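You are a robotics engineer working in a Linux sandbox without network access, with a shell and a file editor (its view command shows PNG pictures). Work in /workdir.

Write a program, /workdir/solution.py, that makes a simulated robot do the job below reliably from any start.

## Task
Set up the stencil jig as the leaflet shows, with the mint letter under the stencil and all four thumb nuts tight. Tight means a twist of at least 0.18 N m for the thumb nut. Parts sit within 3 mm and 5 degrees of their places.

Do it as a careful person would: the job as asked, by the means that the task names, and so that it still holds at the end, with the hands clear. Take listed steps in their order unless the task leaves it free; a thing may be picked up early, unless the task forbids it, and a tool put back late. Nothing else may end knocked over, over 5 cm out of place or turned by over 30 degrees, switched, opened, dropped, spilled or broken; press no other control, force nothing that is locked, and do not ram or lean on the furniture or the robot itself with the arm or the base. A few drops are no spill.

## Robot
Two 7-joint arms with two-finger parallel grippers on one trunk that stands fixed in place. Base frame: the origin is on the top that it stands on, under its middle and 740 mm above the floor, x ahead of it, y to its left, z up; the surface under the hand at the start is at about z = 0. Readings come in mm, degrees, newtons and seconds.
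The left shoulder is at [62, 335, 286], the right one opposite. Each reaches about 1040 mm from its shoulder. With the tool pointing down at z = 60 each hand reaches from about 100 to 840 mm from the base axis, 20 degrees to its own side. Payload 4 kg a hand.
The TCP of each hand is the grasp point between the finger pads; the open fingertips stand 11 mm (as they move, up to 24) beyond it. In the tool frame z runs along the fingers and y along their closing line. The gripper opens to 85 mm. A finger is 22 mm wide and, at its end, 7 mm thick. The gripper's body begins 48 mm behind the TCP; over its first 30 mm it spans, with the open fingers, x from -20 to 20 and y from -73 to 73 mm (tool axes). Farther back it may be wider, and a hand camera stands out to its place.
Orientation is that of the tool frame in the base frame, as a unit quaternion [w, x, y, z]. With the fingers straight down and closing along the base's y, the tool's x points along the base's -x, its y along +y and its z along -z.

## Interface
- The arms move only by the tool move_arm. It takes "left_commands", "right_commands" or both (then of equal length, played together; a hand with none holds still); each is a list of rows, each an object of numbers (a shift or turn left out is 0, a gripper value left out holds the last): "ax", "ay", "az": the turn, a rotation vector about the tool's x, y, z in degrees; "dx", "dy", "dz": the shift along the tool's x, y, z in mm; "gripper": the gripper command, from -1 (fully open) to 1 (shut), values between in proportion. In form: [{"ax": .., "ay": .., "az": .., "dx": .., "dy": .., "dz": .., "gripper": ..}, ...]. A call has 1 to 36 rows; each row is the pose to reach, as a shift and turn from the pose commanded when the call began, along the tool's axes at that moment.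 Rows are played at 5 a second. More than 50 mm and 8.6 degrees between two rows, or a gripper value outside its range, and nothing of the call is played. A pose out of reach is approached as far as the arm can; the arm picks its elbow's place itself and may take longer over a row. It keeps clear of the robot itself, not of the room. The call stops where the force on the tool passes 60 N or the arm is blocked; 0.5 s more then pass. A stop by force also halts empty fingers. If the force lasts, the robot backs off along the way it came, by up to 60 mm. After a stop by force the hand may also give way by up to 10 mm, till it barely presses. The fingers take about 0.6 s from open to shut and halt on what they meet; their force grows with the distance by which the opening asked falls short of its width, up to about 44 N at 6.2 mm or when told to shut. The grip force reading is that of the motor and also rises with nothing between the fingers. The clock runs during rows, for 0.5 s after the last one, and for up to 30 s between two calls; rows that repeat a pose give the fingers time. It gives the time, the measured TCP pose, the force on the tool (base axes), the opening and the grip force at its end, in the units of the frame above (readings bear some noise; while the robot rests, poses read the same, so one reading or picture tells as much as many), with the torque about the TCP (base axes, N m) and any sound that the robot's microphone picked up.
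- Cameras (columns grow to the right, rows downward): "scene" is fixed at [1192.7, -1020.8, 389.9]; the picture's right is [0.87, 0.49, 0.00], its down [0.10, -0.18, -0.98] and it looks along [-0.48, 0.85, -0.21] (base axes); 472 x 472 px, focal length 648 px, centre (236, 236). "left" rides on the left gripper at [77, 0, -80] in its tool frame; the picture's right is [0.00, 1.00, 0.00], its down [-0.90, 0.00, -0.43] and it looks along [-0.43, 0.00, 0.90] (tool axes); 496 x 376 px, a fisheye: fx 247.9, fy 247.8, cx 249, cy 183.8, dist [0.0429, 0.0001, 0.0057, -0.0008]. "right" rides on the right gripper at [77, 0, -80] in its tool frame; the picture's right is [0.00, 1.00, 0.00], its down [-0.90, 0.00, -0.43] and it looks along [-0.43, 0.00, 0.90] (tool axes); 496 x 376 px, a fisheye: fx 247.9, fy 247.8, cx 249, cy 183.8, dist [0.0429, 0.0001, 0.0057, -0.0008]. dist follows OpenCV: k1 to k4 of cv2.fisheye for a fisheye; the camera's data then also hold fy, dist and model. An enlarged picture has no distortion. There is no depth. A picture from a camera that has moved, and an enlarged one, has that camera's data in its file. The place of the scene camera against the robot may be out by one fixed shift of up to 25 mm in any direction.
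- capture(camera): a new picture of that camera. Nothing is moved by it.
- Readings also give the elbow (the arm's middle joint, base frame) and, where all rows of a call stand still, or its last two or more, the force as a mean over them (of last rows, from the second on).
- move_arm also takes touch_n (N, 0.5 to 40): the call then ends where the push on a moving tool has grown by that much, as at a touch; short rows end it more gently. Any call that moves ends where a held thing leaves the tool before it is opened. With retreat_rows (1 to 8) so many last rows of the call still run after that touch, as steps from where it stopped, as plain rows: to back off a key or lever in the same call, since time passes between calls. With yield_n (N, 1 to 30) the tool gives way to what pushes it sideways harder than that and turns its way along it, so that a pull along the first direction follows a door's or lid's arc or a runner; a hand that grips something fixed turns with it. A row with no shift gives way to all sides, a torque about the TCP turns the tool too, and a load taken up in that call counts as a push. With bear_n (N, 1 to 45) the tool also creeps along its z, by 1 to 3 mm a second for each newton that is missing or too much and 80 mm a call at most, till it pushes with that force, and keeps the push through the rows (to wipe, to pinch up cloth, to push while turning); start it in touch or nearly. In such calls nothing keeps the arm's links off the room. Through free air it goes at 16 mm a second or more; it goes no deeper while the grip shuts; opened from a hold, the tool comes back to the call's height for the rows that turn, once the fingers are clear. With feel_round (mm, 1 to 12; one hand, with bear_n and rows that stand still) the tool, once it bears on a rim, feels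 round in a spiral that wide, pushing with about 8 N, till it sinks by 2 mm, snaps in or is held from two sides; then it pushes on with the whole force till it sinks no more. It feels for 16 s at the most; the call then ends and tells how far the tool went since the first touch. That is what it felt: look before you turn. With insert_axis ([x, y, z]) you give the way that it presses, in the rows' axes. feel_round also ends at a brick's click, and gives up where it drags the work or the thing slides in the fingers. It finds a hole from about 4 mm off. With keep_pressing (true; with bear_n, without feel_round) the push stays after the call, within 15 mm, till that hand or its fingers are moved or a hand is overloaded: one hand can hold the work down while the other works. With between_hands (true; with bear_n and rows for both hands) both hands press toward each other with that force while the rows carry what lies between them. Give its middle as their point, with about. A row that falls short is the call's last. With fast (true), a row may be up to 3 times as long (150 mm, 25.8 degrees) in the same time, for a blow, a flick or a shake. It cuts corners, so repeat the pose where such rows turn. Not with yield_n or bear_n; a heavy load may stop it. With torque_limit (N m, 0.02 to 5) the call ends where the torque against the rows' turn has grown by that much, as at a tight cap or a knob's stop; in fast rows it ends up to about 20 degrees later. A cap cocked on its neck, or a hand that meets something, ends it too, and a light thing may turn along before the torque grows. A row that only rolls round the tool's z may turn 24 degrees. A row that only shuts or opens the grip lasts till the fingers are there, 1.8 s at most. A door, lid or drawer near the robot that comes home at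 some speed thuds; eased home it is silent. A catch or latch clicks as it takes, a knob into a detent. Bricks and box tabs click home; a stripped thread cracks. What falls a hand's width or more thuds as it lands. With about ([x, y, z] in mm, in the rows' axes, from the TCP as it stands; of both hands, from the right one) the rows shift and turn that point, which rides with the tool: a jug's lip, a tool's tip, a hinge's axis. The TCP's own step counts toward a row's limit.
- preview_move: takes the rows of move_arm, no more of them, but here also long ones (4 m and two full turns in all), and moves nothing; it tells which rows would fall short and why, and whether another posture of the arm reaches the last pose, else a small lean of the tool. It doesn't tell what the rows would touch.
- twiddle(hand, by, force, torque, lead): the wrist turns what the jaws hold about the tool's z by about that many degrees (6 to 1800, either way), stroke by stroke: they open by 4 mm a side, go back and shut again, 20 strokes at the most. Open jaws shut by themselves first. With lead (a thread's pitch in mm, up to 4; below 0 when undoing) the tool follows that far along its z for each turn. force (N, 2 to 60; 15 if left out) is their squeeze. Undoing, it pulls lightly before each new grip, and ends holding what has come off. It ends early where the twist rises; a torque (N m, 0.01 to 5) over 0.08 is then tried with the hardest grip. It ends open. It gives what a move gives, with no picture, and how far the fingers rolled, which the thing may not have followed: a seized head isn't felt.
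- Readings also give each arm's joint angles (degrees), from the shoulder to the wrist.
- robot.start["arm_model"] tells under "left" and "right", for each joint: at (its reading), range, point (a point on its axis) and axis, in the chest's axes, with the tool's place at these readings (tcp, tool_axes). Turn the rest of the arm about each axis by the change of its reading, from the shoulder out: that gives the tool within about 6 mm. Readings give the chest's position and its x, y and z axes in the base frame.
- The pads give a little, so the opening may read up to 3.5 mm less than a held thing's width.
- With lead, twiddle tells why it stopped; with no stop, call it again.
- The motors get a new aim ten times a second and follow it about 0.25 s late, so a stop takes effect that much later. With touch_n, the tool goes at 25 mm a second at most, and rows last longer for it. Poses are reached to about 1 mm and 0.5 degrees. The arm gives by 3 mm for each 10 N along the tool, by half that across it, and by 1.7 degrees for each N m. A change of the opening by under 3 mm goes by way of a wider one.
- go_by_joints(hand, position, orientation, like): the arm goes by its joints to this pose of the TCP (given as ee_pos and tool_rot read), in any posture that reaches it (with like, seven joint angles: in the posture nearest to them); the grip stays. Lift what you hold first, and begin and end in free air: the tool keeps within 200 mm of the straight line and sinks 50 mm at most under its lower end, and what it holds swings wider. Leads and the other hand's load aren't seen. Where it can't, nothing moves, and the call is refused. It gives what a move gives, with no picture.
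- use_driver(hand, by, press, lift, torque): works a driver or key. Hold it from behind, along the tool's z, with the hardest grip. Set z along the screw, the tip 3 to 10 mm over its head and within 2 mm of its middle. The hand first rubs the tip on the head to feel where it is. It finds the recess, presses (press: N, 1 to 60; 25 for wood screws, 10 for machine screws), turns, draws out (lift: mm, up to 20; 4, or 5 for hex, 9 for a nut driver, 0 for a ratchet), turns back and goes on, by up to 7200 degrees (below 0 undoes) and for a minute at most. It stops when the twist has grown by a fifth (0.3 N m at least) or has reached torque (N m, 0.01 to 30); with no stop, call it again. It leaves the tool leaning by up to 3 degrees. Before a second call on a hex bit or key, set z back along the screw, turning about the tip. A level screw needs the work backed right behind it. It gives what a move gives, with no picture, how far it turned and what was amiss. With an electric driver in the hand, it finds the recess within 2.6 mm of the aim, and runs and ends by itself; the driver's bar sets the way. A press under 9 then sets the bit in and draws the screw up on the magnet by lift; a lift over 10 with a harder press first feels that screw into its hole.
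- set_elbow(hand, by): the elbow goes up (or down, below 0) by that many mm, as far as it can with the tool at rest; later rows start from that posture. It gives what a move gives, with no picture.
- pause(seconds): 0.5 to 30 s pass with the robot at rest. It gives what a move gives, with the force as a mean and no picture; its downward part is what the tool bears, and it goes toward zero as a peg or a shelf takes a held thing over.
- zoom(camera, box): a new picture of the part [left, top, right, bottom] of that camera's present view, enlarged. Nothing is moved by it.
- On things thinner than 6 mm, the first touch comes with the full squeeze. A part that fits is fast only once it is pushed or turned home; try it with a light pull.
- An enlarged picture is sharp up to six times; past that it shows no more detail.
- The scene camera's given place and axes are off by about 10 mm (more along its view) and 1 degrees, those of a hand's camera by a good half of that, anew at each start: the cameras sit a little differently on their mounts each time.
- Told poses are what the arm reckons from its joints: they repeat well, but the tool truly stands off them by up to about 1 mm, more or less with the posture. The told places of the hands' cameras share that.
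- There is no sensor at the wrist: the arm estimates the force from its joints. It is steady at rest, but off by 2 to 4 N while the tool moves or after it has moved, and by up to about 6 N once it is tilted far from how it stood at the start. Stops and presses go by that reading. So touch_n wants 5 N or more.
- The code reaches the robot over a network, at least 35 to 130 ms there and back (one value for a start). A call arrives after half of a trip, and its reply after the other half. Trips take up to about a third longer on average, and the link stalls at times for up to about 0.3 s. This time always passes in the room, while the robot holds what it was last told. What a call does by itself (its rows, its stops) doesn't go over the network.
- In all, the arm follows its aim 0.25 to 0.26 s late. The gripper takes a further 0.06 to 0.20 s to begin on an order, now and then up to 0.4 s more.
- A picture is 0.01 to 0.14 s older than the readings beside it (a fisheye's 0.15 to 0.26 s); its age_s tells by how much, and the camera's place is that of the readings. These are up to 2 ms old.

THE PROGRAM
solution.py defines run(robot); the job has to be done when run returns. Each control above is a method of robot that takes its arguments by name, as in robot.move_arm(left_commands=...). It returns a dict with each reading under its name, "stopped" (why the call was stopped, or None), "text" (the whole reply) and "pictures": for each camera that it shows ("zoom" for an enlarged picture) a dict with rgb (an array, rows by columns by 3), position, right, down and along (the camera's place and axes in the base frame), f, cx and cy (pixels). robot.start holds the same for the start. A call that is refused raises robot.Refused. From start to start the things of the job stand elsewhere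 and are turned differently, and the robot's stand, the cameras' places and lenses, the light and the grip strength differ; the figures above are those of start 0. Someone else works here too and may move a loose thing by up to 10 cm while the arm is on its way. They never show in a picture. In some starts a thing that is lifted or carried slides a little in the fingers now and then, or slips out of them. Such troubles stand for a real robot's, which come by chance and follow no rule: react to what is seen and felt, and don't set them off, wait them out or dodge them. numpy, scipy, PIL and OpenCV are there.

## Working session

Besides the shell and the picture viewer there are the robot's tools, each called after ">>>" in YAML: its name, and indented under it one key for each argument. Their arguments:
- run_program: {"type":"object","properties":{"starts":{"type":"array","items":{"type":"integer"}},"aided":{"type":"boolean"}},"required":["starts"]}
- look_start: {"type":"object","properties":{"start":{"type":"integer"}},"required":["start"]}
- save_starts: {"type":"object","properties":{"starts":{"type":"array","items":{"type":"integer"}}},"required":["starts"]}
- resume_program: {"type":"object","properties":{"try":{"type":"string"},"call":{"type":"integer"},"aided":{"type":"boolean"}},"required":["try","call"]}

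Start 0 reads:
t: 0.0
left_ee_pos: [561.2, 402.7, 280.4]
left_tool_rot: [0.0, 0.0, 1.0, 0.0]
left_wrist_force: [0.0, 0.0, 0.0]
left_torque: [0.0, 0.0, 0.0]
left_finger_gap: 85.3
left_grip_force: 0.2
left_joint angles: [21.7, 34.9, 54.7, 75.3, -28.0, 83.6, -149.0]
left_elbow: [291.0, 247.1, 628.1]
right_ee_pos: [376.0, -18.1, 351.7]
right_tool_rot: [0.0, 0.001, 1.0, 0.0]
right_wrist_force: [0.0, 0.0, 0.0]
right_torque: [0.0, 0.0, 0.0]
right_finger_gap: 85.3
right_grip_force: 0.2
right_joint angles: [43.7, 18.1, -1.0, 76.4, 0.3, 85.5, 135.2]
right_elbow: [158.2, -243.9, 686.0]
chest position: [0.2, 0.1, 285.8]
chest axes: [[1.0, 0.0, 0.0], [0.0, 1.0, 0.0], [0.0, 0.0, 1.0]]
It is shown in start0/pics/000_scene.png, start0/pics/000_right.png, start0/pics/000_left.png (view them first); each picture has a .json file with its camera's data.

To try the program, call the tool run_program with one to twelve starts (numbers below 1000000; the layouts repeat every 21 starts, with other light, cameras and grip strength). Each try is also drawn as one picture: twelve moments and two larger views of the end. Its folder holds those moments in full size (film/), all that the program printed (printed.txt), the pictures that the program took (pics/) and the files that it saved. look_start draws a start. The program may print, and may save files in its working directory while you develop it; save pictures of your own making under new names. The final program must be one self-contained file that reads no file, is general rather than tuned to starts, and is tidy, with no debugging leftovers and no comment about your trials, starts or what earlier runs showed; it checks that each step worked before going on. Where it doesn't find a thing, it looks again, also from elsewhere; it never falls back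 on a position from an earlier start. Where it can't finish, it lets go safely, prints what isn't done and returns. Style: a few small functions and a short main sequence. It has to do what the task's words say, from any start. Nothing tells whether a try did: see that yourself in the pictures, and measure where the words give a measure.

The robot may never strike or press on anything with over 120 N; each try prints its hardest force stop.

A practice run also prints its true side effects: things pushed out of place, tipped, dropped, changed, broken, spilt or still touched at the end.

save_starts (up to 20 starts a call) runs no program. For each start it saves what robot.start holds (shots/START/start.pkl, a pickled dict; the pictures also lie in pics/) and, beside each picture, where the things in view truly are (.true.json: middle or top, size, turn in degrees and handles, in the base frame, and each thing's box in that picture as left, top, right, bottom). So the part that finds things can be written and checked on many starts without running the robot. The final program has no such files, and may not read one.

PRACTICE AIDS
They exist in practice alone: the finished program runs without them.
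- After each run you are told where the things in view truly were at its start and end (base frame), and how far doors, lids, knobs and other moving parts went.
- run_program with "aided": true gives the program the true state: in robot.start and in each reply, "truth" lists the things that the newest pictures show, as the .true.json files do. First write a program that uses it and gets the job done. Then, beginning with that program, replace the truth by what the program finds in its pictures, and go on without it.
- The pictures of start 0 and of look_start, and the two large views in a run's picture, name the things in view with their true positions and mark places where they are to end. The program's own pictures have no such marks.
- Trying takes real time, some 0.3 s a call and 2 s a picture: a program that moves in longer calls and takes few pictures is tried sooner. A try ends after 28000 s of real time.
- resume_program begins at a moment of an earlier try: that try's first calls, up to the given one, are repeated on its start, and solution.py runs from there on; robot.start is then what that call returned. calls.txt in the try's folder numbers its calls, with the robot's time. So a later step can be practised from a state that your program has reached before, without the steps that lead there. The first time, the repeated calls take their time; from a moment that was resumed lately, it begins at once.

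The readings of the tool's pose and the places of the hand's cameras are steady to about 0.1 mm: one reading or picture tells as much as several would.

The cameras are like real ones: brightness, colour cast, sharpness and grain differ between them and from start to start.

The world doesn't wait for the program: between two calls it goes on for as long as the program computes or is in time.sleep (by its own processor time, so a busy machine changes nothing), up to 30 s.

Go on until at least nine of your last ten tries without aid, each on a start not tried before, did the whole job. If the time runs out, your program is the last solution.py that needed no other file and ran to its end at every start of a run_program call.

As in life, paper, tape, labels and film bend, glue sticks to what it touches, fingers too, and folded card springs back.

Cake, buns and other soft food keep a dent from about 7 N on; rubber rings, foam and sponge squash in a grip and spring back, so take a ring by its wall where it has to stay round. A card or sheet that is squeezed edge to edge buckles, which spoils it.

```bash
cd /workdir; ls -laR . | head -50; cat start0/pics/*.json; nproc; free -g
```

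```text
.:
total 16
drwxr-xr-x  4 agent agent 4096 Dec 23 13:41 .
drwxr-xr-x 22 root  root  4096 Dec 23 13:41 ..
drwxr-xr-x  2 agent agent 4096 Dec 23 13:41 pics
drwxr-xr-x  3 agent agent 4096 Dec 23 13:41 start0

./pics:
total 8
drwxr-xr-x 2 agent agent 4096 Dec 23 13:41 .
drwxr-xr-x 4 agent agent 4096 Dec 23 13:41 ..

./start0:
total 12
drwxr-xr-x 3 agent agent 4096 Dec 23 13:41 .
drwxr-xr-x 4 agent agent 4096 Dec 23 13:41 ..
drwxr-xr-x 2 agent agent 4096 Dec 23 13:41 pics

./start0/pics:
total 908
drwxr-xr-x 2 agent agent   4096 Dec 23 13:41 .
drwxr-xr-x 3 agent agent   4096 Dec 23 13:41 ..
-rw-r--r-- 1 agent agent    267 Jan  1  1970 000_left.json
-rw-r--r-- 1 agent agent 259129 Jan  1  1970 000_left.png
-rw-r--r-- 1 agent agent    267 Jan  1  1970 000_right.json
-rw-r--r-- 1 agent agent 291884 Jan  1  1970 000_right.png
-rw-r--r-- 1 agent agent    196 Jan  1  1970 000_scene.json
-rw-r--r-- 1 agent agent 350649 Jan  1  1970 000_scene.png
{"position": [484.6, 403.3, 360.3], "right": [0.0004, 1.0, 0.0014], "down": [0.9026, -0.001, 0.4305], "along": [0.4305, 0.0011, -0.9026], "f": 247.9, "cx": 249.0, "cy": 183.8, "fy": 247.8, "dist": [0.0429, 0.0001, 0.0057, -0.0008], "model": "fisheye", "age_s": 0.199}{"position": [298.7, -18.1, 431.6], "right": [0.0012, 1.0, 0.0016], "down": [0.9025, -0.0018, 0.4307], "along": [0.4307, 0.001, -0.9025], "f": 247.9, "cx": 249.0, "cy": 183.8, "fy": 247.8, "dist": [0.0429, 0.0001, 0.0057, -0.0008], "model": "fisheye", "age_s": 0.173}{"position": [1192.7, -1020.8, 389.9], "right": [0.8699, 0.4932, 0.0], "down": [0.103, -0.1817, -0.9779], "along": [-0.4823, 0.8507, -0.2089], "f": 648.4, "cx": 236.0, "cy": 236.0, "age_s": 0.098}2
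               total        used        free      shared  buff/cache   available
Mem:               3           0           3           0           0           3
Swap:              0           0           0
```

View /workdir/start0/pics/000_scene.png

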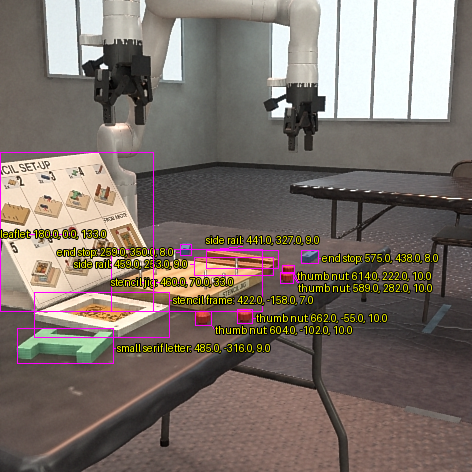

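View /workdir/start0/pics/000_right.png

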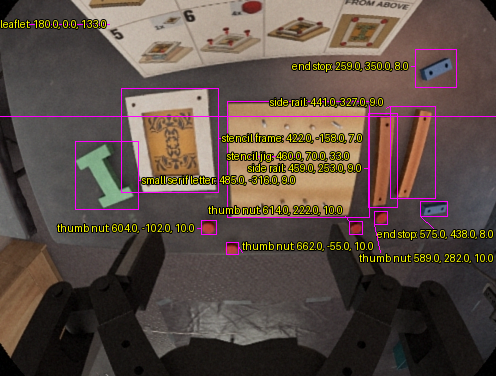

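View /workdir/start0/pics/000_left.png

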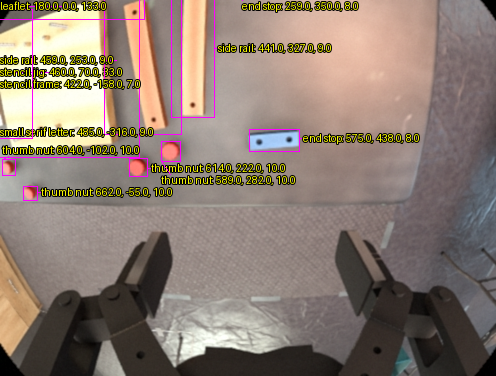

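>>> save_starts:
  starts: [0,1,2,3,4,5,6,7,8,9,10]

```text
shots/0: start.pkl, pics/000_scene.true.json, pics/000_right.true.json, pics/000_left.true.json
shots/1: start.pkl, pics/000_scene.true.json, pics/000_right.true.json, pics/000_left.true.json
shots/2: start.pkl, pics/000_scene.true.json, pics/000_right.true.json, pics/000_left.true.json
shots/3: start.pkl, pics/000_scene.true.json, pics/000_right.true.json, pics/000_left.true.json
shots/4: start.pkl, pics/000_scene.true.json, pics/000_right.true.json, pics/000_left.true.json
start 5: the simulator could not run this start; take another
shots/6: start.pkl, pics/000_scene.true.json, pics/000_right.true.json, pics/000_left.true.json
shots/7: start.pkl, pics/000_scene.true.json, pics/000_right.true.json, pics/000_left.true.json
shots/8: start.pkl, pics/000_scene.true.json, pics/000_right.true.json, pics/000_left.true.json
shots/9: start.pkl, pics/000_scene.true.json, pics/000_right.true.json, pics/000_left.true.json
shots/10: start.pkl, pics/000_scene.true.json, pics/000_right.true.json, pics/000_left.true.json
```

```bash
cd /workdir; ls -R shots | head -40; ls pics | head; for f in shots/0/*.true.json shots/0/pics/*.true.json; do echo $f; cat $f; echo; done
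```

```text
shots:
0
1
10
2
3
4
6
7
8
9

shots/0:
pics
start.pkl

shots/0/pics:
000_left.json
000_left.png
000_left.true.json
000_right.json
000_right.png
000_right.true.json
000_scene.json
000_scene.png
000_scene.true.json

shots/1:
pics
start.pkl

shots/1/pics:
000_left.json
000_left.png
000_left.true.json
000_right.json
000_right.png
000_right.true.json
000_scene.json
000_scene.png
shots/0/*.true.json

shots/0/pics/000_left.true.json
{"time_s": 0.0, "things": [{"name": "stencil jig", "centre": [460.0, 70.0, 33.0], "size": [240.0, 220.0, 65.0], "yaw": 90.0, "tilt": 0, "foot_top_z": [0.0, 65.0], "box": [-27, -10, 139, 157]}, {"name": "side rail", "centre": [459.0, 253.0, 9.0], "size": [30.0, 190.0, 18.0], "yaw": 97.0, "tilt": 0, "foot_top_z": [0.0, 18.0], "box": [104, -6, 181, 134]}, {"name": "end stop", "centre": [575.0, 438.0, 8.0], "size": [72.0, 22.0, 16.0], "yaw": 95.0, "tilt": 0, "foot_top_z": [0.0, 16.0], "box": [249, 129, 299, 151]}, {"name": "side rail", "centre": [441.0, 327.0, 9.0], "size": [30.0, 190.0, 18.0], "yaw": 87.0, "tilt": 0, "foot_top_z": [0.0, 18.0], "box": [171, -21, 214, 117]}, {"name": "end stop", "centre": [259.0, 350.0, 8.0], "size": [72.0, 22.0, 16.0], "yaw": 119.0, "tilt": 0, "foot_top_z": [0.0, 16.0], "box": [180, -91, 238, -50]}, {"name": "small serif letter", "centre": [485.0, -316.0, 9.0], "size": [90.0, 120.0, 18.0], "yaw": 110.0, "tilt": 0, "foot_top_z": [0.0, 18.0], "box": [-50, 112, -29, 154]}, {"name": "stencil frame", "centre": [422.0, -158.0, 7.0], "size": [152.0, 190.0, 13.0], "yaw": 92.0, "tilt": 0, "foot_top_z": [0.0, 13.0], "box": [-48, 9, 32, 138]}, {"name": "thumb nut", "centre": [662.0, -55.0, 10.0], "size": [28.0, 28.0, 19.0], "yaw": 104.0, "tilt": 0, "foot_top_z": [0.0, 19.0], "box": [23, 186, 37, 200]}, {"name": "thumb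 nut", "centre": [604.0, -102.0, 10.0], "size": [28.0, 28.0, 19.0], "yaw": 75.0, "tilt": 0, "foot_top_z": [0.0, 19.0], "box": [2, 159, 15, 175]}, {"name": "thumb nut", "centre": [614.0, 222.0, 10.0], "size": [28.0, 28.0, 19.0], "yaw": 98.0, "tilt": 0, "foot_top_z": [0.0, 19.0], "box": [129, 158, 147, 176]}, {"name": "thumb nut", "centre": [589.0, 282.0, 10.0], "size": [28.0, 28.0, 19.0], "yaw": 74.0, "tilt": 0, "foot_top_z": [0.0, 19.0], "box": [161, 141, 180, 161]}, {"name": "leaflet", "centre": [180.0, 0.0, 133.0], "size": [420.0, 193.0, 265.0], "yaw": 96.0, "tilt": 0, "foot_top_z": [0.0, 265.0], "box": [-22, -104, 144, 19]}]}
shots/0/pics/000_right.true.json
{"time_s": 0.0, "things": [{"name": "stencil jig", "centre": [460.0, 70.0, 33.0], "size": [240.0, 220.0, 65.0], "yaw": 90.0, "tilt": 0, "foot_top_z": [0.0, 65.0], "box": [227, 101, 369, 217]}, {"name": "side rail", "centre": [459.0, 253.0, 9.0], "size": [30.0, 190.0, 18.0], "yaw": 97.0, "tilt": 0, "foot_top_z": [0.0, 18.0], "box": [368, 113, 397, 207]}, {"name": "end stop", "centre": [575.0, 438.0, 8.0], "size": [72.0, 22.0, 16.0], "yaw": 95.0, "tilt": 0, "foot_top_z": [0.0, 16.0], "box": [420, 201, 447, 216]}, {"name": "side rail", "centre": [441.0, 327.0, 9.0], "size": [30.0, 190.0, 18.0], "yaw": 87.0, "tilt": 0, "foot_top_z": [0.0, 18.0], "box": [390, 106, 435, 198]}, {"name": "end stop", "centre": [259.0, 350.0, 8.0], "size": [72.0, 22.0, 16.0], "yaw": 119.0, "tilt": 0, "foot_top_z": [0.0, 16.0], "box": [415, 49, 456, 87]}, {"name": "small serif letter", "centre": [485.0, -316.0, 9.0], "size": [90.0, 120.0, 18.0], "yaw": 110.0, "tilt": 0, "foot_top_z": [0.0, 18.0], "box": [75, 141, 138, 209]}, {"name": "stencil frame", "centre": [422.0, -158.0, 7.0], "size": [152.0, 190.0, 13.0], "yaw": 92.0, "tilt": 0, "foot_top_z":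 [0.0, 13.0], "box": [121, 88, 218, 192]}, {"name": "thumb nut", "centre": [662.0, -55.0, 10.0], "size": [28.0, 28.0, 19.0], "yaw": 104.0, "tilt": 0, "foot_top_z": [0.0, 19.0], "box": [226, 242, 238, 254]}, {"name": "thumb nut", "centre": [604.0, -102.0, 10.0], "size": [28.0, 28.0, 19.0], "yaw": 75.0, "tilt": 0, "foot_top_z": [0.0, 19.0], "box": [201, 220, 216, 234]}, {"name": "thumb nut", "centre": [614.0, 222.0, 10.0], "size": [28.0, 28.0, 19.0], "yaw": 98.0, "tilt": 0, "foot_top_z": [0.0, 19.0], "box": [349, 221, 362, 234]}, {"name": "thumb nut", "centre": [589.0, 282.0, 10.0], "size": [28.0, 28.0, 19.0], "yaw": 74.0, "tilt": 0, "foot_top_z": [0.0, 19.0], "box": [374, 211, 387, 224]}, {"name": "leaflet", "centre": [180.0, 0.0, 133.0], "size": [420.0, 193.0, 265.0], "yaw": 96.0, "tilt": 0, "foot_top_z": [0.0, 265.0], "box": [-41, -64, 530, 116]}]}
shots/0/pics/000_scene.true.json
{"time_s": 0.0, "things": [{"name": "stencil jig", "centre": [460.0, 70.0, 33.0], "size": [240.0, 220.0, 65.0], "yaw": 90.0, "tilt": 0, "foot_top_z": [0.0, 65.0], "box": [111, 249, 262, 311]}, {"name": "side rail", "centre": [459.0, 253.0, 9.0], "size": [30.0, 190.0, 18.0], "yaw": 97.0, "tilt": 0, "foot_top_z": [0.0, 18.0], "box": [194, 257, 273, 275]}, {"name": "end stop", "centre": [575.0, 438.0, 8.0], "size": [72.0, 22.0, 16.0], "yaw": 95.0, "tilt": 0, "foot_top_z": [0.0, 16.0], "box": [301, 250, 318, 263]}, {"name": "side rail", "centre": [441.0, 327.0, 9.0], "size": [30.0, 190.0, 18.0], "yaw": 87.0, "tilt": 0, "foot_top_z": [0.0, 18.0], "box": [206, 250, 278, 268]}, {"name": "end stop", "centre": [259.0, 350.0, 8.0], "size": [72.0, 22.0, 16.0], "yaw": 119.0, "tilt": 0, "foot_top_z": [0.0, 16.0], "box": [180, 244, 191, 255]}, {"name": "small serif letter", "centre": [485.0, -316.0, 9.0], "size":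 [90.0, 120.0, 18.0], "yaw": 110.0, "tilt": 0, "foot_top_z": [0.0, 18.0], "box": [17, 328, 113, 363]}, {"name": "stencil frame", "centre": [422.0, -158.0, 7.0], "size": [152.0, 190.0, 13.0], "yaw": 92.0, "tilt": 0, "foot_top_z": [0.0, 13.0], "box": [34, 292, 169, 337]}, {"name": "thumb nut", "centre": [662.0, -55.0, 10.0], "size": [28.0, 28.0, 19.0], "yaw": 104.0, "tilt": 0, "foot_top_z": [0.0, 19.0], "box": [237, 309, 252, 323]}, {"name": "thumb nut", "centre": [604.0, -102.0, 10.0], "size": [28.0, 28.0, 19.0], "yaw": 75.0, "tilt": 0, "foot_top_z": [0.0, 19.0], "box": [195, 311, 211, 325]}, {"name": "thumb nut", "centre": [614.0, 222.0, 10.0], "size": [28.0, 28.0, 19.0], "yaw": 98.0, "tilt": 0, "foot_top_z": [0.0, 19.0], "box": [280, 272, 293, 283]}, {"name": "thumb nut", "centre": [589.0, 282.0, 10.0], "size": [28.0, 28.0, 19.0], "yaw": 74.0, "tilt": 0, "foot_top_z": [0.0, 19.0], "box": [282, 265, 294, 273]}, {"name": "leaflet", "centre": [180.0, 0.0, 133.0], "size": [420.0, 193.0, 265.0], "yaw": 96.0, "tilt": 0, "foot_top_z": [0.0, 265.0], "box": [0, 152, 153, 311]}]}cat: 'shots/0/*.true.json': No such file or directory
```

>>> save_starts:
  starts: [11,12,13,14,15,16,17,18,19,20,26,21]

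```text
shots/11: start.pkl, pics/000_scene.true.json, pics/000_right.true.json, pics/000_left.true.json
shots/12: start.pkl, pics/000_scene.true.json, pics/000_right.true.json, pics/000_left.true.json
shots/13: start.pkl, pics/000_scene.true.json, pics/000_right.true.json, pics/000_left.true.json
shots/14: start.pkl, pics/000_scene.true.json, pics/000_right.true.json, pics/000_left.true.json
shots/15: start.pkl, pics/000_scene.true.json, pics/000_right.true.json, pics/000_left.true.json
shots/16: start.pkl, pics/000_scene.true.json, pics/000_right.true.json, pics/000_left.true.json
start 17: the simulator could not run this start; take another
shots/18: start.pkl, pics/000_scene.true.json, pics/000_right.true.json, pics/000_left.true.json
shots/19: start.pkl, pics/000_scene.true.json, pics/000_right.true.json, pics/000_left.true.json
shots/20: start.pkl, pics/000_scene.true.json, pics/000_right.true.json, pics/000_left.true.json
start 26: the simulator could not run this start; take another
shots/21: start.pkl, pics/000_scene.true.json, pics/000_right.true.json, pics/000_left.true.json
```

```bash
cd /workdir; python -c "
import pickle,json,glob,os
d=pickle.load(open('shots/0/start.pkl','rb'))
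for k,v in d.items():
    if k=='pictures':
        for c,p in v.items(): print(c,{a:(b if a!='rgb' else b.shape) for a,b in p.items()})
    else: print(k,repr(v))
for s in sorted(map(int,os.listdir('shots'))):
    print('== ',s)
    d=pickle.load(open(f'shots/{s}/start.pkl','rb'))
    print(d['left_ee_pos'],d['right_ee_pos'],d['chest position'], d['left_tool_rot'], d['right_tool_rot'], d['pictures']['scene']['position'])
    seen={}
    for f in glob.glob(f'shots/{s}/pics/*.true.json'):
        for t in json.load(open(f))['things']:
            seen[(t['name'],tuple(t['centre']))]=t
    for k in sorted(seen):
        t=seen[k]; print('  ',t['name'],t['centre'],t['size'],t['yaw'],{a:b for a,b in t.items() if a not in('name','centre','size','yaw','box','tilt','foot_top_z')})
" | cut -c1-2500
```

```text
stopped None
text 't: 0.0\nleft_ee_pos: [561.2, 402.7, 280.4]\nleft_tool_rot: [0.0, 0.0, 1.0, 0.0]\nleft_wrist_force: [0.0, 0.0, 0.0]\nleft_torque: [0.0, 0.0, 0.0]\nleft_finger_gap: 85.3\nleft_grip_force: 0.2\nleft_joint angles: [21.7, 34.9, 54.7, 75.3, -28.0, 83.6, -149.0]\nleft_elbow: [291.0, 247.1, 628.1]\nright_ee_pos: [376.0, -18.1, 351.7]\nright_tool_rot: [0.0, 0.001, 1.0, 0.0]\nright_wrist_force: [0.0, 0.0, 0.0]\nright_torque: [0.0, 0.0, 0.0]\nright_finger_gap: 85.3\nright_grip_force: 0.2\nright_joint angles: [43.7, 18.1, -1.0, 76.4, 0.3, 85.5, 135.2]\nright_elbow: [158.2, -243.9, 686.0]\nchest position: [0.2, 0.1, 285.8]\nchest axes: [[1.0, 0.0, 0.0], [0.0, 1.0, 0.0], [0.0, 0.0, 1.0]]'
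t 0.0
left_ee_pos [561.2, 402.7, 280.4]
left_tool_rot [0.0, 0.0, 1.0, 0.0]
left_wrist_force [0.0, 0.0, 0.0]
left_torque [0.0, 0.0, 0.0]
left_finger_gap 85.3
left_grip_force 0.2
left_joint angles [21.7, 34.9, 54.7, 75.3, -28.0, 83.6, -149.0]
left_elbow [291.0, 247.1, 628.1]
right_ee_pos [376.0, -18.1, 351.7]
right_tool_rot [0.0, 0.001, 1.0, 0.0]
right_wrist_force [0.0, 0.0, 0.0]
right_torque [0.0, 0.0, 0.0]
right_finger_gap 85.3
right_grip_force 0.2
right_joint angles [43.7, 18.1, -1.0, 76.4, 0.3, 85.5, 135.2]
right_elbow [158.2, -243.9, 686.0]
chest position [0.2, 0.1, 285.8]
chest axes [[1.0, 0.0, 0.0], [0.0, 1.0, 0.0], [0.0, 0.0, 1.0]]
scene {'position': array([ 1192.7, -1020.8,   389.9]), 'right': array([0.8699, 0.4932, 0.    ]), 'down': array([ 0.103 , -0.1817, -0.9779]), 'along': array([-0.4823,  0.8507, -0.2089]), 'f': 648.4, 'cx': 236.0, 'cy': 236.0, 'age_s': 0.098, 'rgb': (472, 472, 3)}
right {'position': array([298.7, -18.1, 431.6]), 'right': array([0.0012, 1.    , 0.0016]), 'down': array([ 0.9025, -0.0018,  0.4307]), 'along': array([ 0.4307,  0.001 , -0.9025]), 'f': 247.9, 'cx': 249.0, 'cy': 183.8, 'fy': 247.8, 'dist': array([ 0.0429,  0.0001,  0.0057, -0.0008]), 'model': 'fisheye', 'age_s': 0.173, 'rgb': (376, 496, 3)}
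left {'position': array([484.6, 403.3, 360.3]), 'right': array([4.0e-04, 1.0e+00, 1.4e-03]), 'down': array([ 0.9026, -0.001 ,  0.4305]), 'along': array([ 0.4305,  0.0011, -0.9026]), 'f': 247.9, 'cx': 249.0, 'cy': 183.8, 'fy': 247.8, 'dist': array([ 0.0429,  0.0001,  0.0057, -0.0008]), 'model': 'fisheye', 'age_s': 0.199, 'rgb': (376, 496, 3)}
arm_model {'left': {'at': [21.66, 34.89, 54.75, 75.31, -28.02, 83.6, -149.01], 'range': [[-175.0, 175.0], [-126.0, 126.0], [-175.0, 175.0], [2.0, 145.0], [-175.0, 175.0], [-117.0, 117.0], [-175.0, 175.0]], 'point': [[60.0, 330.0, -128.3], [62.0, 335.0, 0.0], [176.2, 296.5, 172.6], [290.6, 247.1, 342.2], [470.8, 348.7, 316.0], [561.2, 402.8, 304.2], [561.3, 402.7, 136.7]], 'axis': [[0.0, 0.0, -1.0], [0.3691, 0.9294, 0.0], [0.5316, -0.2111, 0.8202], [-0.4095, 0.7837, 0.4671], [0.852, 0.5116, -0.1114], [-0.5147, 0.8574, 0.0003], [0.0, 0.0003, -1.0]], 'slides': [False, False, False, False, False, False, False], 'tcp': [561.3, 402.7, -5.3], 'tool_axes': [[-1.0, 0.0002, 0.0], [0.0002, 1.0, 0.0003], [0.0, 0.0003, -1.0]]}, 'right': {'at': [43.71, 18.11, -1.05, 76.39, 0.3, 85.49, 135.21], 'range': [[-175.0, 175.0], [-126.0, 126.0], [-175.0, 175.0], [2.0, 145.0], [-175.0, 175.0], [-117.0, 117.0], [-175.0, 175.0]], 'point': [[60.0, -330.0, -128.3], [63.7, -333.9, 0.0], [115.4, -293.3, 200.0], [158.2, -243.6, 400.0], [301.3, -92.8, 383.7], [376.2, -18.4, 375.4], [376.1, -18.2, 207.9]], 'axis': [[0.0, 0.0, 1.0], [-0.6909, 0.7229, 0.0], [-0.2247, -0.2148, -0.9505], [-0.7034, 0.7108, 0.0057], [-0.7083, -0.7015, 0.0783], [-0.7037, 0.7105, 0.0005], [0.0001, -0.0005, 1.0]], 'slides': [False, False, False, False, False, False, False], 'tcp': [376.1, -18.1, 65.9], 'tool_axes': [[-1.0, 0.0011, 0.0001], [0.0011, 1.0, 0.0005], [-0.0001, 0.0005, -1.0]]}}
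==  0
[561.2, 402.7, 280.4] [376.0, -18.1, 351.7] [0.2, 0.1, 285.8] [0.0, 0.0, 1.0, 0.0] [0.0, 0.001, 1.0, 0.0] [ 1192.7 -1020.8   389.9]
   end stop [259.0, 350.0, 8.0] [72.0, 22.0, 16.0] 119.0 {}
   end stop [575.0, 438.0, 8.0] [72.0, 22.0, 16.0] 95.0 {}
   leaflet [180.0, 0.0, 133.0] [420.0, 193.0, 265.0] 96.0 {}
   side rail [441.0, 327.0, 9.0] [30.0, 190.0, 18.0] 87.0 {}
   side rail [459.0, 253.0, 9.0] [30.0, 190.0, 18.0] 97.0 {}
   small serif letter [485.0, -316.0, 9.0] [90.0, 120.0, 18.0] 110.0 {}
   stencil frame [422.0, -158.0, 7.0] [152.0, 190.0, 13.0] 92.0 {}
   stencil jig [460.0, 70.0, 33.0] [240.0, 220.0, 65.0] 90.0 {}
   thumb nut [589.0, 282.0, 10.0] [28.0, 28.0, 19.0] 74.0 {}
   thumb nut [604.0, -102.0, 10.0] [28.0, 28.0, 19.0] 75.0 {}
   thumb nut [614.0, 222.0, 10.0] [28.0, 28.0, 19.0] 98.0 {}
   thumb nut [662.0, -55.0, 10.0] [28.0, 28.0, 19.0] 104.0 {}
==  1
[516.0, 451.7, 325.6] [448.2, -103.6, 252.6] [0.0, -0.2, 286.0] [0.0, -0.001, 1.0, 0.0] [0.0, 0.0, 1.0, 0.0] [1049.6  732.1  533.4]
   end stop [295.0, 381.0, 8.0] [72.0, 22.0, 16.0] 73.0 {}
   end stop [528.0, 450.0, 8.0] [72.0, 22.0, 16.0] 105.0 {}
   leaflet [182.0, -16.0, 133.0] [420.0, 193.0, 265.0] 95.0 {}
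   side rail [422.0, 244.0, 9.0] [30.0, 190.0, 18.0] 82.0 {}
   side rail [452.0, 330.0, 9.0] [30.0, 190.0, 18.0] 85.0 {}
   small serif letter [438.0, -351.0, 9.0] [90.0, 120.0, 18.0] 96.0 {}
   stencil frame [473.0, -157.0, 7.0] [152.0, 190.0, 13.0] 89.0 {}
   stencil jig [460.0, 70.0, 33.0] [240.0, 220.0, 65.0] 90.0 {}
   thumb nut [605.0, -106.0, 10.0] [28.0, 28.0, 19.0] 113.0 {}
   thumb nut [613.0, 143.0, 10.0] [28.0, 28.0, 19.0] 74.0 {}
   thumb nut [621.0, -18.0, 10.0] [28.0, 28.0, 19.0] 76.0 {}
   thumb nut [654.0, 212.0, 10.0] [28.0, 28.0, 19.0] 94.0 {}
==  2
[400.3, 225.6, 352.9] [454.5, -67.6, 268.5] [0.0, -0.0, 285.9] [0.0, 0.0, 1.0, 0.0] [0.001, -0.001, 1.0, 0.001] [1029.6 -838.2  366.6]
   end stop [322.0, 334.0, 8.0] [72.0, 22.0, 16.0] 69.0 {}
   end stop [410.0, 324.0, 8.0] [72.0, 22.0, 16.0] 76.0 {}
   leaflet [204.0, -14.0, 133.0] [420.0, 193.0, 265.0] 87.0 {}
   side rail [455.0, 225.0, 9.0] [30.0, 190.0, 18.0] 85.0 {}
   side rail [482.0, 153.0, 9.0] [30.0, 190.0, 18.0] 97.0 {}
   small serif letter [508.0, -410.0, 9.0] [90.0, 120.0, 18.0] 90.0 {}
   stencil frame [462.0, -253.0, 7.0] [152.0, 190.0, 13.0] 90.0 {}
   stencil jig [460.0, -30.0, 33.0] [240.0, 220.0, 65.0] 90.0 {}
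   thumb nut [601.0, -267.0, 10.0] [28.0, 28.0, 19.0] 104.0 {}
   thumb nut [603.0, -29.0, 10.0] [28.0, 28.0, 19.0] 84.0 {}
   thumb nut [625.0, 220.0, 10.0] [28.0, 28.0, 19.0] 125.0 {}
   thumb nut [641.0, 116.0, 10.0] [28.0, 28.0, 19.0] 76.0 {}
==  3
[415.4, 197.1, 302.3] [498.9, -215.7, 277.4] [0.1, -0.0, 285.9] [0.0, 0.0, 1.0, 0.0] [0.0, 0.0, 1.0, 0.0] [ 790.2 -876.2  550.3]
   end stop [405.0, 342.0, 8.0] [72.0, 22.0, 16.0] 78.0 {}
   end stop [550.0, 333.0, 8.0] [72.0, 22.0, 16.0] 68.0 {}
   leaflet [174.0, 58.0, 133.0] [420.0, 193.0, 265.0] 92.0 {}
   side rail [391.0, 133.0, 9.0] [30.0, 190.0, 18.0] 86.0 {}
   side rail [471.0, 213.0, 9.0] [30.0, 190.0, 18.0] 81.0 {}
   small serif letter [349.0, -428.0, 9.0] [90.0, 120.0, 18.0] 126.0 {}
   stencil frame [444.0, -254.0, 7.0] [152.0, 190.0, 13.0] 89.0 {}
   stencil jig [460.0, -30.0, 33.0] [240.0, 220.0, 65.0] 90.0 {}
   thumb nut [572.0, -260.0, 10.0] [28.0, 28.0, 19.0] 83.0 {}
   thumb nut [617.0, 124.0, 10.0] [28.0, 28.0, 19.0] 83.0 {}
   thumb nut [625.0, 21.0, 10.0] [28.0, 28.0, 19.0] 99.0 {}
   thumb nut [638.0, -182.0, 10.0] [28.0, 28.0, 19.0] 102.0 {}
==  4
[412.1, 355.1, 276.9] [366.0, -87.8, 331.1] [-0.0, -0.0, 285.7] [0.001, -0.001, 1.0, 0.0] [0.0, 0.0, 1.0, 0.0] [1226.   517.9  466.3]
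   end stop [496.0, 395.0, 8.0] [72.0, 22.0, 16.0] 83.0 {}
   end stop [564.0, 342.0, 8.0] [72.0, 22.0, 16.0] 61.0 {}
   leaflet [197.0, -9.0, 133.0] [420.0, 193.0, 265.0] 81.0 {}
   side rail [338.0, 316.0, 9.0] [30.0, 190.0, 18.0] 97.0 {}
   side rail [464.0, 251.0, 9.0] [30.0, 190.0, 18.0] 92.0 {}
   small serif letter [448.0, -330.0, 9.0] [90.0, 120.0, 18.0] 94.0 {}
   stencil frame [476.0, -155.0, 7.0] [152.0, 190.0, 13.0] 88.0 {}
   stencil jig [460.0, 70.0, 33.0] [240.0, 220.0, 65.0] 90.0 {}
   thumb nut [611.0, -56.0, 10.0] [28.0, 28.0, 19.0] 78.0 {}
   thumb nut [612.0, 245.0, 10.0] [28.0, 28.0, 19.0] 95.0 {}
   thumb nut [619.0, -141.0, 10.0] [28.0, 28.0, 19.0] 58.0 {}
   thumb nut [647.0, 173.0, 10.0] [28.0, 28.0, 19.0] 86.0 {}
==  6
[427.4, 169.1, 316.4] [497.1, -218.3, 293.3] [-0.1, 0.0, 285.9] [0.0, 0.0, 1.0, 0.0] [0.0, -0.001, 1.0, 0.0] [ 1338.4 -1106.2   555.6]
   end stop [348.0, 239.0, 8.0] [72.0, 22.0, 16.0] 103.0 {}
   end stop [457.0, 244.0, 8.0] [72.0, 22.0, 16.0] 74.0 {}
   leaflet [206.0, -28.0, 133.0] [420.0, 193.0, 265.0] 87.0 {}
   side rail [426.0, 40.0, 9.0] [30.0, 190.0, 18.0] 101.0 {}
   side rail [443.0, 122.0, 9.0] [30.0, 190.0, 18.0] 87.0 {}
   small serif letter [476.0, -543.0, 9.0] [90.0, 120.0, 18.0] 79.0 {}
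   stencil frame [391.0, -352.0, 7.0] [152.0, 190.0, 13.0] 93.0 {}
   stencil jig [460.0, -130.0, 33.0] [240.0, 220.0, 65.0] 90.0 {}
   thumb nut [578.0, 99.0, 10.0] [28.0, 28.0, 19.0] 112.0 {}
   thumb nut [580.0, -336.0, 10.0] [28.0, 28.0, 19.0] 73.0 {}
   thumb nut [635.0, -25.0, 10.0] [28.0, 28.0, 19.0] 111.0 {}
   thumb nut [652.0, -351.0, 10.0] [28.0, 28.0, 19.0] 90.0 {}
==  7
[477.7, 258.3, 250.5] [452.8, -81.8, 285.5] [0.2, -0.1, 285.8] [0.0, 0.0, 1.0, 0.0] [0.0, 0.0, 1.0, 0.0] [1246.2  941.7  618.9]
   end stop [286.0, 306.0, 8.0] [72.0, 22.0, 16.0] 79.0 {}
   end stop [444.0, 360.0, 8.0] [72.0, 22.0, 16.0] 100.0 {}
   leaflet [208.0, 20.0, 133.0] [420.0, 193.0, 265.0] 89.0 {}
   side rail [431.0, 135.0, 9.0] [30.0, 190.0, 18.0] 91.0 {}
   side rail [466.0, 212.0, 9.0] [30.0, 190.0, 18.0] 76.0 {}
   small serif letter [432.0, -420.0, 9.0] [90.0, 120.0, 18.0] 99.0 {}
   stencil frame [454.0, -252.0, 7.0] [152.0, 190.0, 13.0] 88.0 {}
   stencil jig [460.0, -30.0, 33.0] [240.0, 220.0, 65.0] 90.0 {}
   thumb nut [583.0, 127.0, 10.0] [28.0, 28.0, 19.0] 67.0 {}
   thumb nut [601.0, -265.0, 10.0] [28.0, 28.0, 19.0] 84.0 {}
   thumb nut [608.0, -67.0, 10.0] [28.0, 28.0, 19.0] 103.0 {}
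   thumb nut [642.0, 5.0, 10.0] [28.0, 28.0, 19.0] 118.0 {}
==  8
[466.6, 279.1, 312.4] [435.7, -149.8, 316.1] [0.1, -0.1, 285.8] [0.001, -0.001, 1.0, 0.0] [0.0, 0.001, 1.0, 0.002] [  908.7 -1228.3   444.3]
   end stop [319.0, 286.0, 8.0] [72.0, 22.0, 16.0] 92.0 {}
   end stop [428.0, 325.0, 8.0] [72.0, 22.0, 16.0] 118.0 {}
   leaflet [170.0, -3.0, 133.0] [420.0, 193.0, 265.0] 89.0 {}
   side rail [412.0, 162.0, 9.0] [30.0, 190.0, 18.0] 89.0 {}
   side rail [461.0, 229.0, 9.0] [30.0, 190.0, 18.0] 94.0 {}
   small serif letter [318.0, -420.0, 9.0] [90.0, 120.0, 18.0] 104.0 {}
   stencil frame [473.0, -259.0, 7.0] [152.0, 190.0, 13.0] 87.0 {}
   stencil jig [460.0, -30.0, 33.0] [240.0, 220.0, 65.0] 90.0 {}
   thumb nut [607.0, 77.0, 10.0] [28.0, 28.0, 19.0] 83.0 {}
   thumb nut [612.0, 185.0, 10.0] [28.0, 28.0, 19.0] 113.0 {}
   thumb nut [625.0, -112.0, 10.0] [28.0, 28.0, 19.0] 61.0 {}
   thumb nut [644.0, -215.0, 10.0] [28.0, 28.0, 19.0] 113.0 {}
==  9
[383.5, 254.1, 305.0] [376.1, -8.7, 278.4] [-0.0, -0.0, 286.0] [0.0, 0.0, 1.0, 0.0] [0.0, 0.0, 1.0, 0.001] [ 673.4 -817.7  467.7]
   end stop [263.0, 372.0, 8.0] [72.0, 22.0, 16.0] 58.0 {}
   end stop [460.0, 411.0, 8.0] [72.0, 22.0, 16.0] 114.0 {}
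   leaflet [209.0, -46.0, 133.0] [420.0, 193.0, 265.0] 87.0 {}
   side rail [341.0, 304.0, 9.0] [30.0, 190.0, 18.0] 89.0 {}
   side rail [471.0, 240.0, 9.0] [30.0, 190.0, 18.0] 94.0 {}
   small serif letter [434.0, -299.0, 9.0] [90.0, 120.0, 18.0] 82.0 {}
   stencil frame [445.0, -151.0, 7.0] [152.0, 190.0, 13.0] 91.0 {}
   stencil jig [460.0, 70.0, 33.0] [240.0, 220.0, 65.0] 90.0 {}
   thumb nut [588.0, -172.0, 10.0] [28.0, 28.0, 19.0] 95.0 {}
   thumb nut [619.0, -101.0, 10.0] [28.0, 28.0, 19.0] 76.0 {}
   thumb nut [624.0, 283.0, 10.0] [28.0, 28.0, 19.0] 119.0 {}
   thumb nut [660.0, 172.0, 10.0] [28.0, 28.0, 19.0] 91.0 {}
==  10
[460.4, 288.6, 252.4] [440.7, -132.3, 299.1] [0.0, -0.0, 285.8] [0.0, 0.0, 1.0, -0.001] [0.001, 0.0, 1.0, 0.0] [1295.   964.2  405. ]
   end stop [374.0, 337.0, 8.0] [72.0, 22.0, 16.0] 77.0 {}
   end stop [498.0, 327.0, 8.0] [72.0, 22.0, 16.0] 106.0 {}
   leaflet [221.0, 38.0, 133.0] [420.0, 193.0, 265.0] 90.0 {}
   side rail [463.0, 162.0, 9.0] [30.0, 190.0, 18.0] 87.0 {}
   side rail [468.0, 236.0, 9.0] [30.0, 190.0, 18.0] 89.0 {}
   small serif letter [342.0, -404.0, 9.0] [90.0, 120.0, 18.0] 83.0 {}
   stencil frame [442.0, -252.0, 7.0] [152.0, 190.0, 13.0] 88.0 {}
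   stencil jig [460.0, -30.0, 33.0] [240.0, 220.0, 65.0] 90.0 {}
   thumb nut [571.0, -253.0, 10.0] [28.0, 28.0, 19.0] 84.0 {}
   thumb nut [615.0, -151.0, 10.0] [28.0, 28.0, 19.0] 127.0 {}
   thumb nut [617.0, 21.0, 10.0] [28.0, 28.0, 19.0] 88.0 {}
   thumb nut [641.0, 82.0, 10.0] [28.0, 28.0, 19.0] 120.0 {}
==  11
[465.3, 281.0, 254.2] [425.2, -176.1, 324.1] [0.1, -0.0, 285.7] [0.0, -0.001, 1.0, 0.002] [0.0, 0.0, 1.0, 0.0] [ 991.5 -811.8  477.3]
   end stop [327.0, 298.0, 8.0] [72.0, 22.0, 16.0] 92.0 {}
   end stop [476.0, 322.0, 8.0] [72.0, 22.0, 16.0] 108.0 {}
   leaflet [213.0, 5.0, 133.0] [420.0, 193.0, 265.0] 90.0 {}
   side rail [438.0, 136.0, 9.0] [30.0, 190.0, 18.0] 85.0 {}
   side rail [455.0, 223.0, 9.0] [30.0, 190.0, 18.0] 89.0 {}
   small serif letter [494.0, -421.0, 9.0] [90.0, 120.0, 18.0] 81.0 {}
   stencil frame [433.0, -256.0, 7.0] [152.0, 190.0, 13.0] 84.0 {}
   stencil jig [460.0, -30.0, 33.0] [240.0, 220.0, 65.0] 90.0 {}
   thumb nut [585.0, -236.0, 10.0] [28.0, 28.0, 19.0] 83.0 {}
   thumb nut [597.0, 158.0, 10.0] [28.0, 28.0, 19.0] 71.0 {}
   thumb nut [653.0, -260.0, 10.0] [28.0, 28.0, 19.0] 85.0 {}
   thumb nut [657.0, 54.0, 10.0] [28.0, 28.0, 19.0] 108.0 {}
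==  12
[477.6, 258.0, 297.3] [507.7, -193.6, 248.9] [-0.0, -0.2, 286.0] [0.0, 0.001, 1.0, 0.0] [0.0, 0.0, 1.0, 0.0] [ 898.6 -919.5  393.5]
   end stop [353.0, 307.0, 8.0] [72.0, 22.0, 16.0] 82.0 {}
   end stop [529.0, 293.0, 8.0] [72.0, 22.0, 16.0] 52.0 {}
   leaflet [222.0, 26.0, 133.0] [420.0, 193.0, 265.0] 92.0 {}
   side rail [446.0, 136.0, 9.0] [30.0, 190.0, 18.0] 94.0 {}
   side rail [459.0, 222.0, 9.0] [30.0, 190.0, 18.0] 88.0 {}
   small serif letter [412.0, -423.0, 9.0] [90.0, 120.0, 18.0] 73.0 {}
   stencil frame [474.0, -256.0, 7.0] [152.0, 190.0, 13.0] 89.0 {}
   stencil jig [460.0, -30.0, 33.0] [240.0, 220.0, 65.0] 90.0 {}
   thumb nut [621.0, -64.0, 10.0] [28.0, 28.0, 19.0] 80.0 {}
   thumb nut [624.0, 143.0, 10.0] [28.0, 28.0, 19.0] 61.0 {}
   thumb nut [632.0, -250.0, 10.0] [28.0, 28.0, 19.0] 78.0 {}
   thumb nut [654.0, 51.0, 10.0] [28.0, 28.0, 19.0] 117.0 {}
==  13
[416.5, 195.1, 312.6] [449.4, -96.2, 272.8] [-0.1, -0.1, 285.8] [0.0, 0.0, 1.0, 0.0] [-0.001, -0.001, 1.0, -0.001] [ 810.4 -886.2  538.1]
   end stop [261.0, 270.0, 8.0] [72.0, 22.0, 16.0] 69.0 {}
   end stop [574.0, 313.0, 8.0] [72.0, 22.0, 16.0] 113.0 {}
   leaflet [188.0, -12.0, 133.0] [420.0, 193.0, 265.0] 83.0 {}
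   side rail [464.0, 221.0, 9.0] [30.0, 190.0, 18.0] 90.0 {}
   side rail [484.0, 128.0, 9.0] [30.0, 190.0, 18.0] 89.0 {}
   small serif letter [542.0, -414.0, 9.0] [90.0, 120.0, 18.0] 80.0 {}
   stencil frame [450.0, -258.0, 7.0] [152.0, 190.0, 13.0] 90.0 {}
   stencil jig [460.0, -30.0, 33.0] [240.0, 220.0, 65.0] 90.0 {}
   thumb nut [647.0, -52.0, 10.0] [28.0, 28.0, 19.0] 117.0 {}
   thumb nut [648.0, -213.0, 10.0] [28.0, 28.0, 19.0] 53.0 {}
   thumb nut [649.0, 0.0, 10.0] [28.0, 28.0, 19.0] 76.0 {}
   thumb nut [660.0, 198.0, 10.0] [28.0, 28.0, 19.0] 87.0 {}
==  14
[437.9, 321.9, 293.5] [499.2, -335.9, 244.0] [0.0, 0.1, 285.7] [0.001, 0.0, 1.0, 0.0] [0.0, 0.001, 1.0, 0.001] [1188.   538.3  509.1]
   end stop [379.0, 332.0, 8.0] [72.0, 22.0, 16.0] 96.0 {}
   end stop [430.0, 348.0, 8.0] [72.0, 22.0, 16.0] 93.0 {}
   leaflet [191.0, 58.0, 133.0] [420.0, 193.0, 265.0] 88.0 {}
   side rail [413.0, 225.0, 9.0] [30.0, 190.0, 18.0] 83.0 {}
   side rail [464.0, 148.0, 9.0] [30.0, 190.0, 18.0] 99.0 {}
   small serif letter [466.0, -408.0, 9.0] [90.0, 120.0, 18.0] 90.0 {}
   stencil frame [444.0, -250.0, 7.0] [152.0, 190.0, 13.0] 89.0 {}
   stencil jig [460.0, -30.0, 33.0] [240.0, 220.0, 65.0] 90.0 {}
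   thumb nut [561.0, 228.0, 10.0] [28.0, 28.0, 19.0] 67.0 {}
   thumb nut [601.0, -281.0, 10.0] [28.0, 28.0, 19.0] 94.0 {}
   thumb nut [619.0, 76.0, 10.0] [28.0, 28.0, 19.0] 95.0 {}
   thumb nut [621.0, -126.0, 10.0] [28.0, 28.0, 19.0] 81.0 {}
==  15
[469.1, 274.8, 276.4] [444.7, -116.7, 308.6] [-0.2, 0.1, 285.8] [0.0, -0.001, 1.0, 0.0] [0.0, -0.001, 1.0, 0.0] [1099.5  594.2  537. ]
   end stop [334.0, 311.0, 8.0] [72.0, 22.0, 16.0] 87.0 {}
   end stop [471.0, 351.0, 8.0] [72.0, 22.0, 16.0] 93.0 {}
   leaflet [185.0, 28.0, 133.0] [420.0, 193.0, 265.0] 96.0 {}
   side rail [415.0, 219.0, 9.0] [30.0, 190.0, 18.0] 100.0 {}
   side rail [459.0, 133.0, 9.0] [30.0, 190.0, 18.0] 97.0 {}
   small serif letter [455.0, -419.0, 9.0] [90.0, 120.0, 18.0] 80.0 {}
   stencil frame [437.0, -247.0, 7.0] [152.0, 190.0, 13.0] 88.0 {}
   stencil jig [460.0, -30.0, 33.0] [240.0, 220.0, 65.0] 90.0 {}
   thumb nut [608.0, 197.0, 10.0] [28.0, 28.0, 19.0] 91.0 {}
   thumb nut [616.0, -103.0, 10.0] [28.0, 28.0, 19.0] 62.0 {}
   thumb nut [635.0, -256.0, 10.0] [28.0, 28.0, 19.0] 86.0 {}
   thumb nut [657.0, 88.0, 10.0] [28.0, 28.0, 19.0] 89.0 {}
==  16
[436.0, 146.9, 290.0] [409.5, -209.0, 338.5] [0.1, -0.3, 285.7] [0.0, -0.001, 1.0, 0.0] [0.0, 0.0, 1.0, 0.001] [1219.9  474.1  360.1]
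   end stop [341.0, 207.0, 8.0] [72.0, 22.0, 16.0] 75.0 {}
   end stop [528.0, 212.0, 8.0] [72.0, 22.0, 16.0] 61.0 {}
   leaflet [191.0, -13.0, 133.0] [420.0, 193.0, 265.0] 88.0 {}
   side rail [440.0, 42.0, 9.0] [30.0, 190.0, 18.0] 90.0 {}
   side rail [464.0, 113.0, 9.0] [30.0, 190.0, 18.0] 92.0 {}
   small serif letter [428.0, -502.0, 9.0] [90.0, 120.0, 18.0] 70.0 {}
   stencil frame [476.0, -345.0, 7.0] [152.0, 190.0, 13.0] 92.0 {}
   stencil jig [460.0, -130.0, 33.0] [240.0, 220.0, 65.0] 90.0 {}
   thumb nut [619.0, -212.0, 10.0] [28.0, 28.0, 19.0] 77.0 {}
   thumb nut [624.0, -315.0, 10.0] [28.0, 28.0, 19.0] 128.0 {}
   thumb nut [649.0, 72.0, 10.0] [28.0, 28.0, 19.0] 112.0 {}
   thumb nut [655.0, -37.0, 10.0] [28.0, 28.0, 19.0] 73.0 {}
==  18
[447.7, 439.4, 346.1] [376.3, -14.4, 313.4] [-0.0, -0.0, 285.9] [-0.001, -0.001, 1.0, 0.001] [0.0, 0.0, 1.0, 0.0] [1156.8 -592.8  389. ]
   end stop [272.0, 289.0, 8.0] [72.0, 22.0, 16.0] 72.0 {}
   end stop [526.0, 404.0, 8.0] [72.0, 22.0, 16.0] 53.0 {}
   leaflet [202.0, -6.0, 133.0] [420.0, 193.0, 265.0] 93.0 {}
   side rail [448.0, 326.0, 9.0] [30.0, 190.0, 18.0] 87.0 {}
   side rail [463.0, 249.0, 9.0] [30.0, 190.0, 18.0] 96.0 {}
   small serif letter [351.0, -319.0, 9.0] [90.0, 120.0, 18.0] 81.0 {}
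   stencil frame [466.0, -145.0, 7.0] [152.0, 190.0, 13.0] 92.0 {}
   stencil jig [460.0, 70.0, 33.0] [240.0, 220.0, 65.0] 90.0 {}
   thumb nut [605.0, -138.0, 10.0] [28.0, 28.0, 19.0] 118.0 {}
   thumb nut [644.0, 267.0, 10.0] [28.0, 28.0, 19.0] 118.0 {}
   thumb nut [649.0, 63.0, 10.0] [28.0, 28.0, 19.0] 119.0 {}
   thumb nut [657.0, 128.0, 10.0] [28.0, 28.0, 19.0] 82.0 {}
==  19
[463.1, 417.4, 253.3] [452.0, -84.0, 338.8] [-0.2, 0.2, 285.6] [0.0, 0.0, 1.0, 0.0] [0.0, 0.0, 1.0, 0.0] [1327.3 1001.4  444.2]
   end stop [362.0, 386.0, 8.0] [72.0, 22.0, 16.0] 127.0 {}
   end stop [499.0, 436.0, 8.0] [72.0, 22.0, 16.0] 53.0 {}
   leaflet [181.0, 35.0, 133.0] [420.0, 193.0, 265.0] 83.0 {}
   side rail [464.0, 232.0, 9.0] [30.0, 190.0, 18.0] 87.0 {}
   side rail [533.0, 331.0, 9.0] [30.0, 190.0, 18.0] 93.0 {}
   small serif letter [426.0, -333.0, 9.0] [90.0, 120.0, 18.0] 118.0 {}
   stencil frame [466.0, -155.0, 7.0] [152.0, 190.0, 13.0] 96.0 {}
   stencil jig [460.0, 70.0, 33.0] [240.0, 220.0, 65.0] 90.0 {}
   thumb nut [626.0, 264.0, 10.0] [28.0, 28.0, 19.0] 96.0 {}
   thumb nut [646.0, -141.0, 10.0] [28.0, 28.0, 19.0] 53.0 {}
   thumb nut [648.0, 213.0, 10.0] [28.0, 28.0, 19.0] 106.0 {}
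   thumb nut [649.0, 54.0, 10.0] [28.0, 28.0, 19.0] 109.0 {}
==  20
[445.0, 442.1, 348.9] [375.6, -14.2, 285.0] [-0.0, 0.1, 285.9] [0.001, 0.0, 1.0, 0.001] [0.0, 0.0, 1.0, 0.0] [ 829.8 -835.2  320.2]
   end stop [391.0, 399.0, 8.0] [72.0, 22.0, 16.0] 110.0 {}
   end stop [444.0, 447.0, 8.0] [72.0, 22.0, 16.0] 84.0 {}
   leaflet [210.0, -40.0, 133.0] [420.0, 193.0, 265.0] 96.0 {}
   side rail [384.0, 316.0, 9.0] [30.0, 190.0, 18.0] 85.0 {}
   side rail [452.0, 243.0, 9.0] [30.0, 190.0, 18.0] 90.0 {}
   small serif letter [459.0, -343.0, 9.0] [90.0, 120.0, 18.0] 65.0 {}
   stencil frame [445.0, -149.0, 7.0] [152.0, 190.0, 13.0] 86.0 {}
   stencil jig [460.0, 70.0, 33.0] [240.0, 220.0, 65.0] 90.0 {}
   thumb nut [585.0, -179.0, 10.0] [28.0, 28.0, 19.0] 87.0 {}
   thumb nut [600.0, 287.0, 10.0] [28.0, 28.0, 19.0] 114.0 {}
   thumb nut [646.0, -6.0, 10.0] [28.0, 28.0, 19.0] 105.0 {}
   thumb nut [652.0, 198.0, 10.0] [28.0, 28.0, 19.0] 53.0 {}
==  21
[483.0, 399.8, 300.3] [374.8, -32.6, 352.5] [0.0, -0.1, 285.8] [0.0, 0.0, 1.0, 0.0] [0.0, 0.0, 1.0, 0.0] [1157.6 -548.1  515.1]
   end stop [259.0, 350.0, 8.0] [72.0, 22.0, 16.0] 119.0 {}
   end stop [575.0, 438.0, 8.0] [72.0, 22.0, 16.0] 95.0 {}
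   leaflet [180.0, 0.0, 133.0] [420.0, 193.0, 265.0] 96.0 {}
   side rail [441.0, 327.0, 9.0] [30.0, 190.0, 18.0] 87.0 {}
   side rail [459.0, 253.0, 9.0] [30.0, 190.0, 18.0] 97.0 {}
   small serif letter [485.0, -316.0, 9.0] [90.0, 120.0, 18.0] 110.0 {}
   stencil frame [422.0, -158.0, 7.0] [152.0, 190.0, 13.0] 92.0 {}
   stencil jig [460.0, 70.0, 33.0] [240.0, 220.0, 65.0] 90.0 {}
   thumb nut [589.0, 282.0, 10.0] [28.0, 28.0, 19.0] 74.0 {}
   thumb nut [604.0, -102.0, 10.0] [28.0, 28.0, 19.0] 75.0 {}
   thumb nut [614.0, 222.0, 10.0] [28.0, 28.0, 19.0] 98.0 {}
   thumb nut [662.0, -55.0, 10.0] [28.0, 28.0, 19.0] 104.0 {}
```

```bash
cd /workdir; mkdir -p v; python -c "
from PIL import Image
import os
S=sorted(map(int,os.listdir('shots')))
for c in ['scene','right']:
    ims=[Image.open(f'shots/{s}/pics/000_{c}.png') for s in S[:12]]
    w,h=ims[0].size
    M=Image.new('RGB',(w*4,h*3))
    for i,im in enumerate(ims): M.paste(im,((i%4)*w,(i//4)*h))
    M.save(f'v/all_{c}.png')
"
```

```text
(no output)
```

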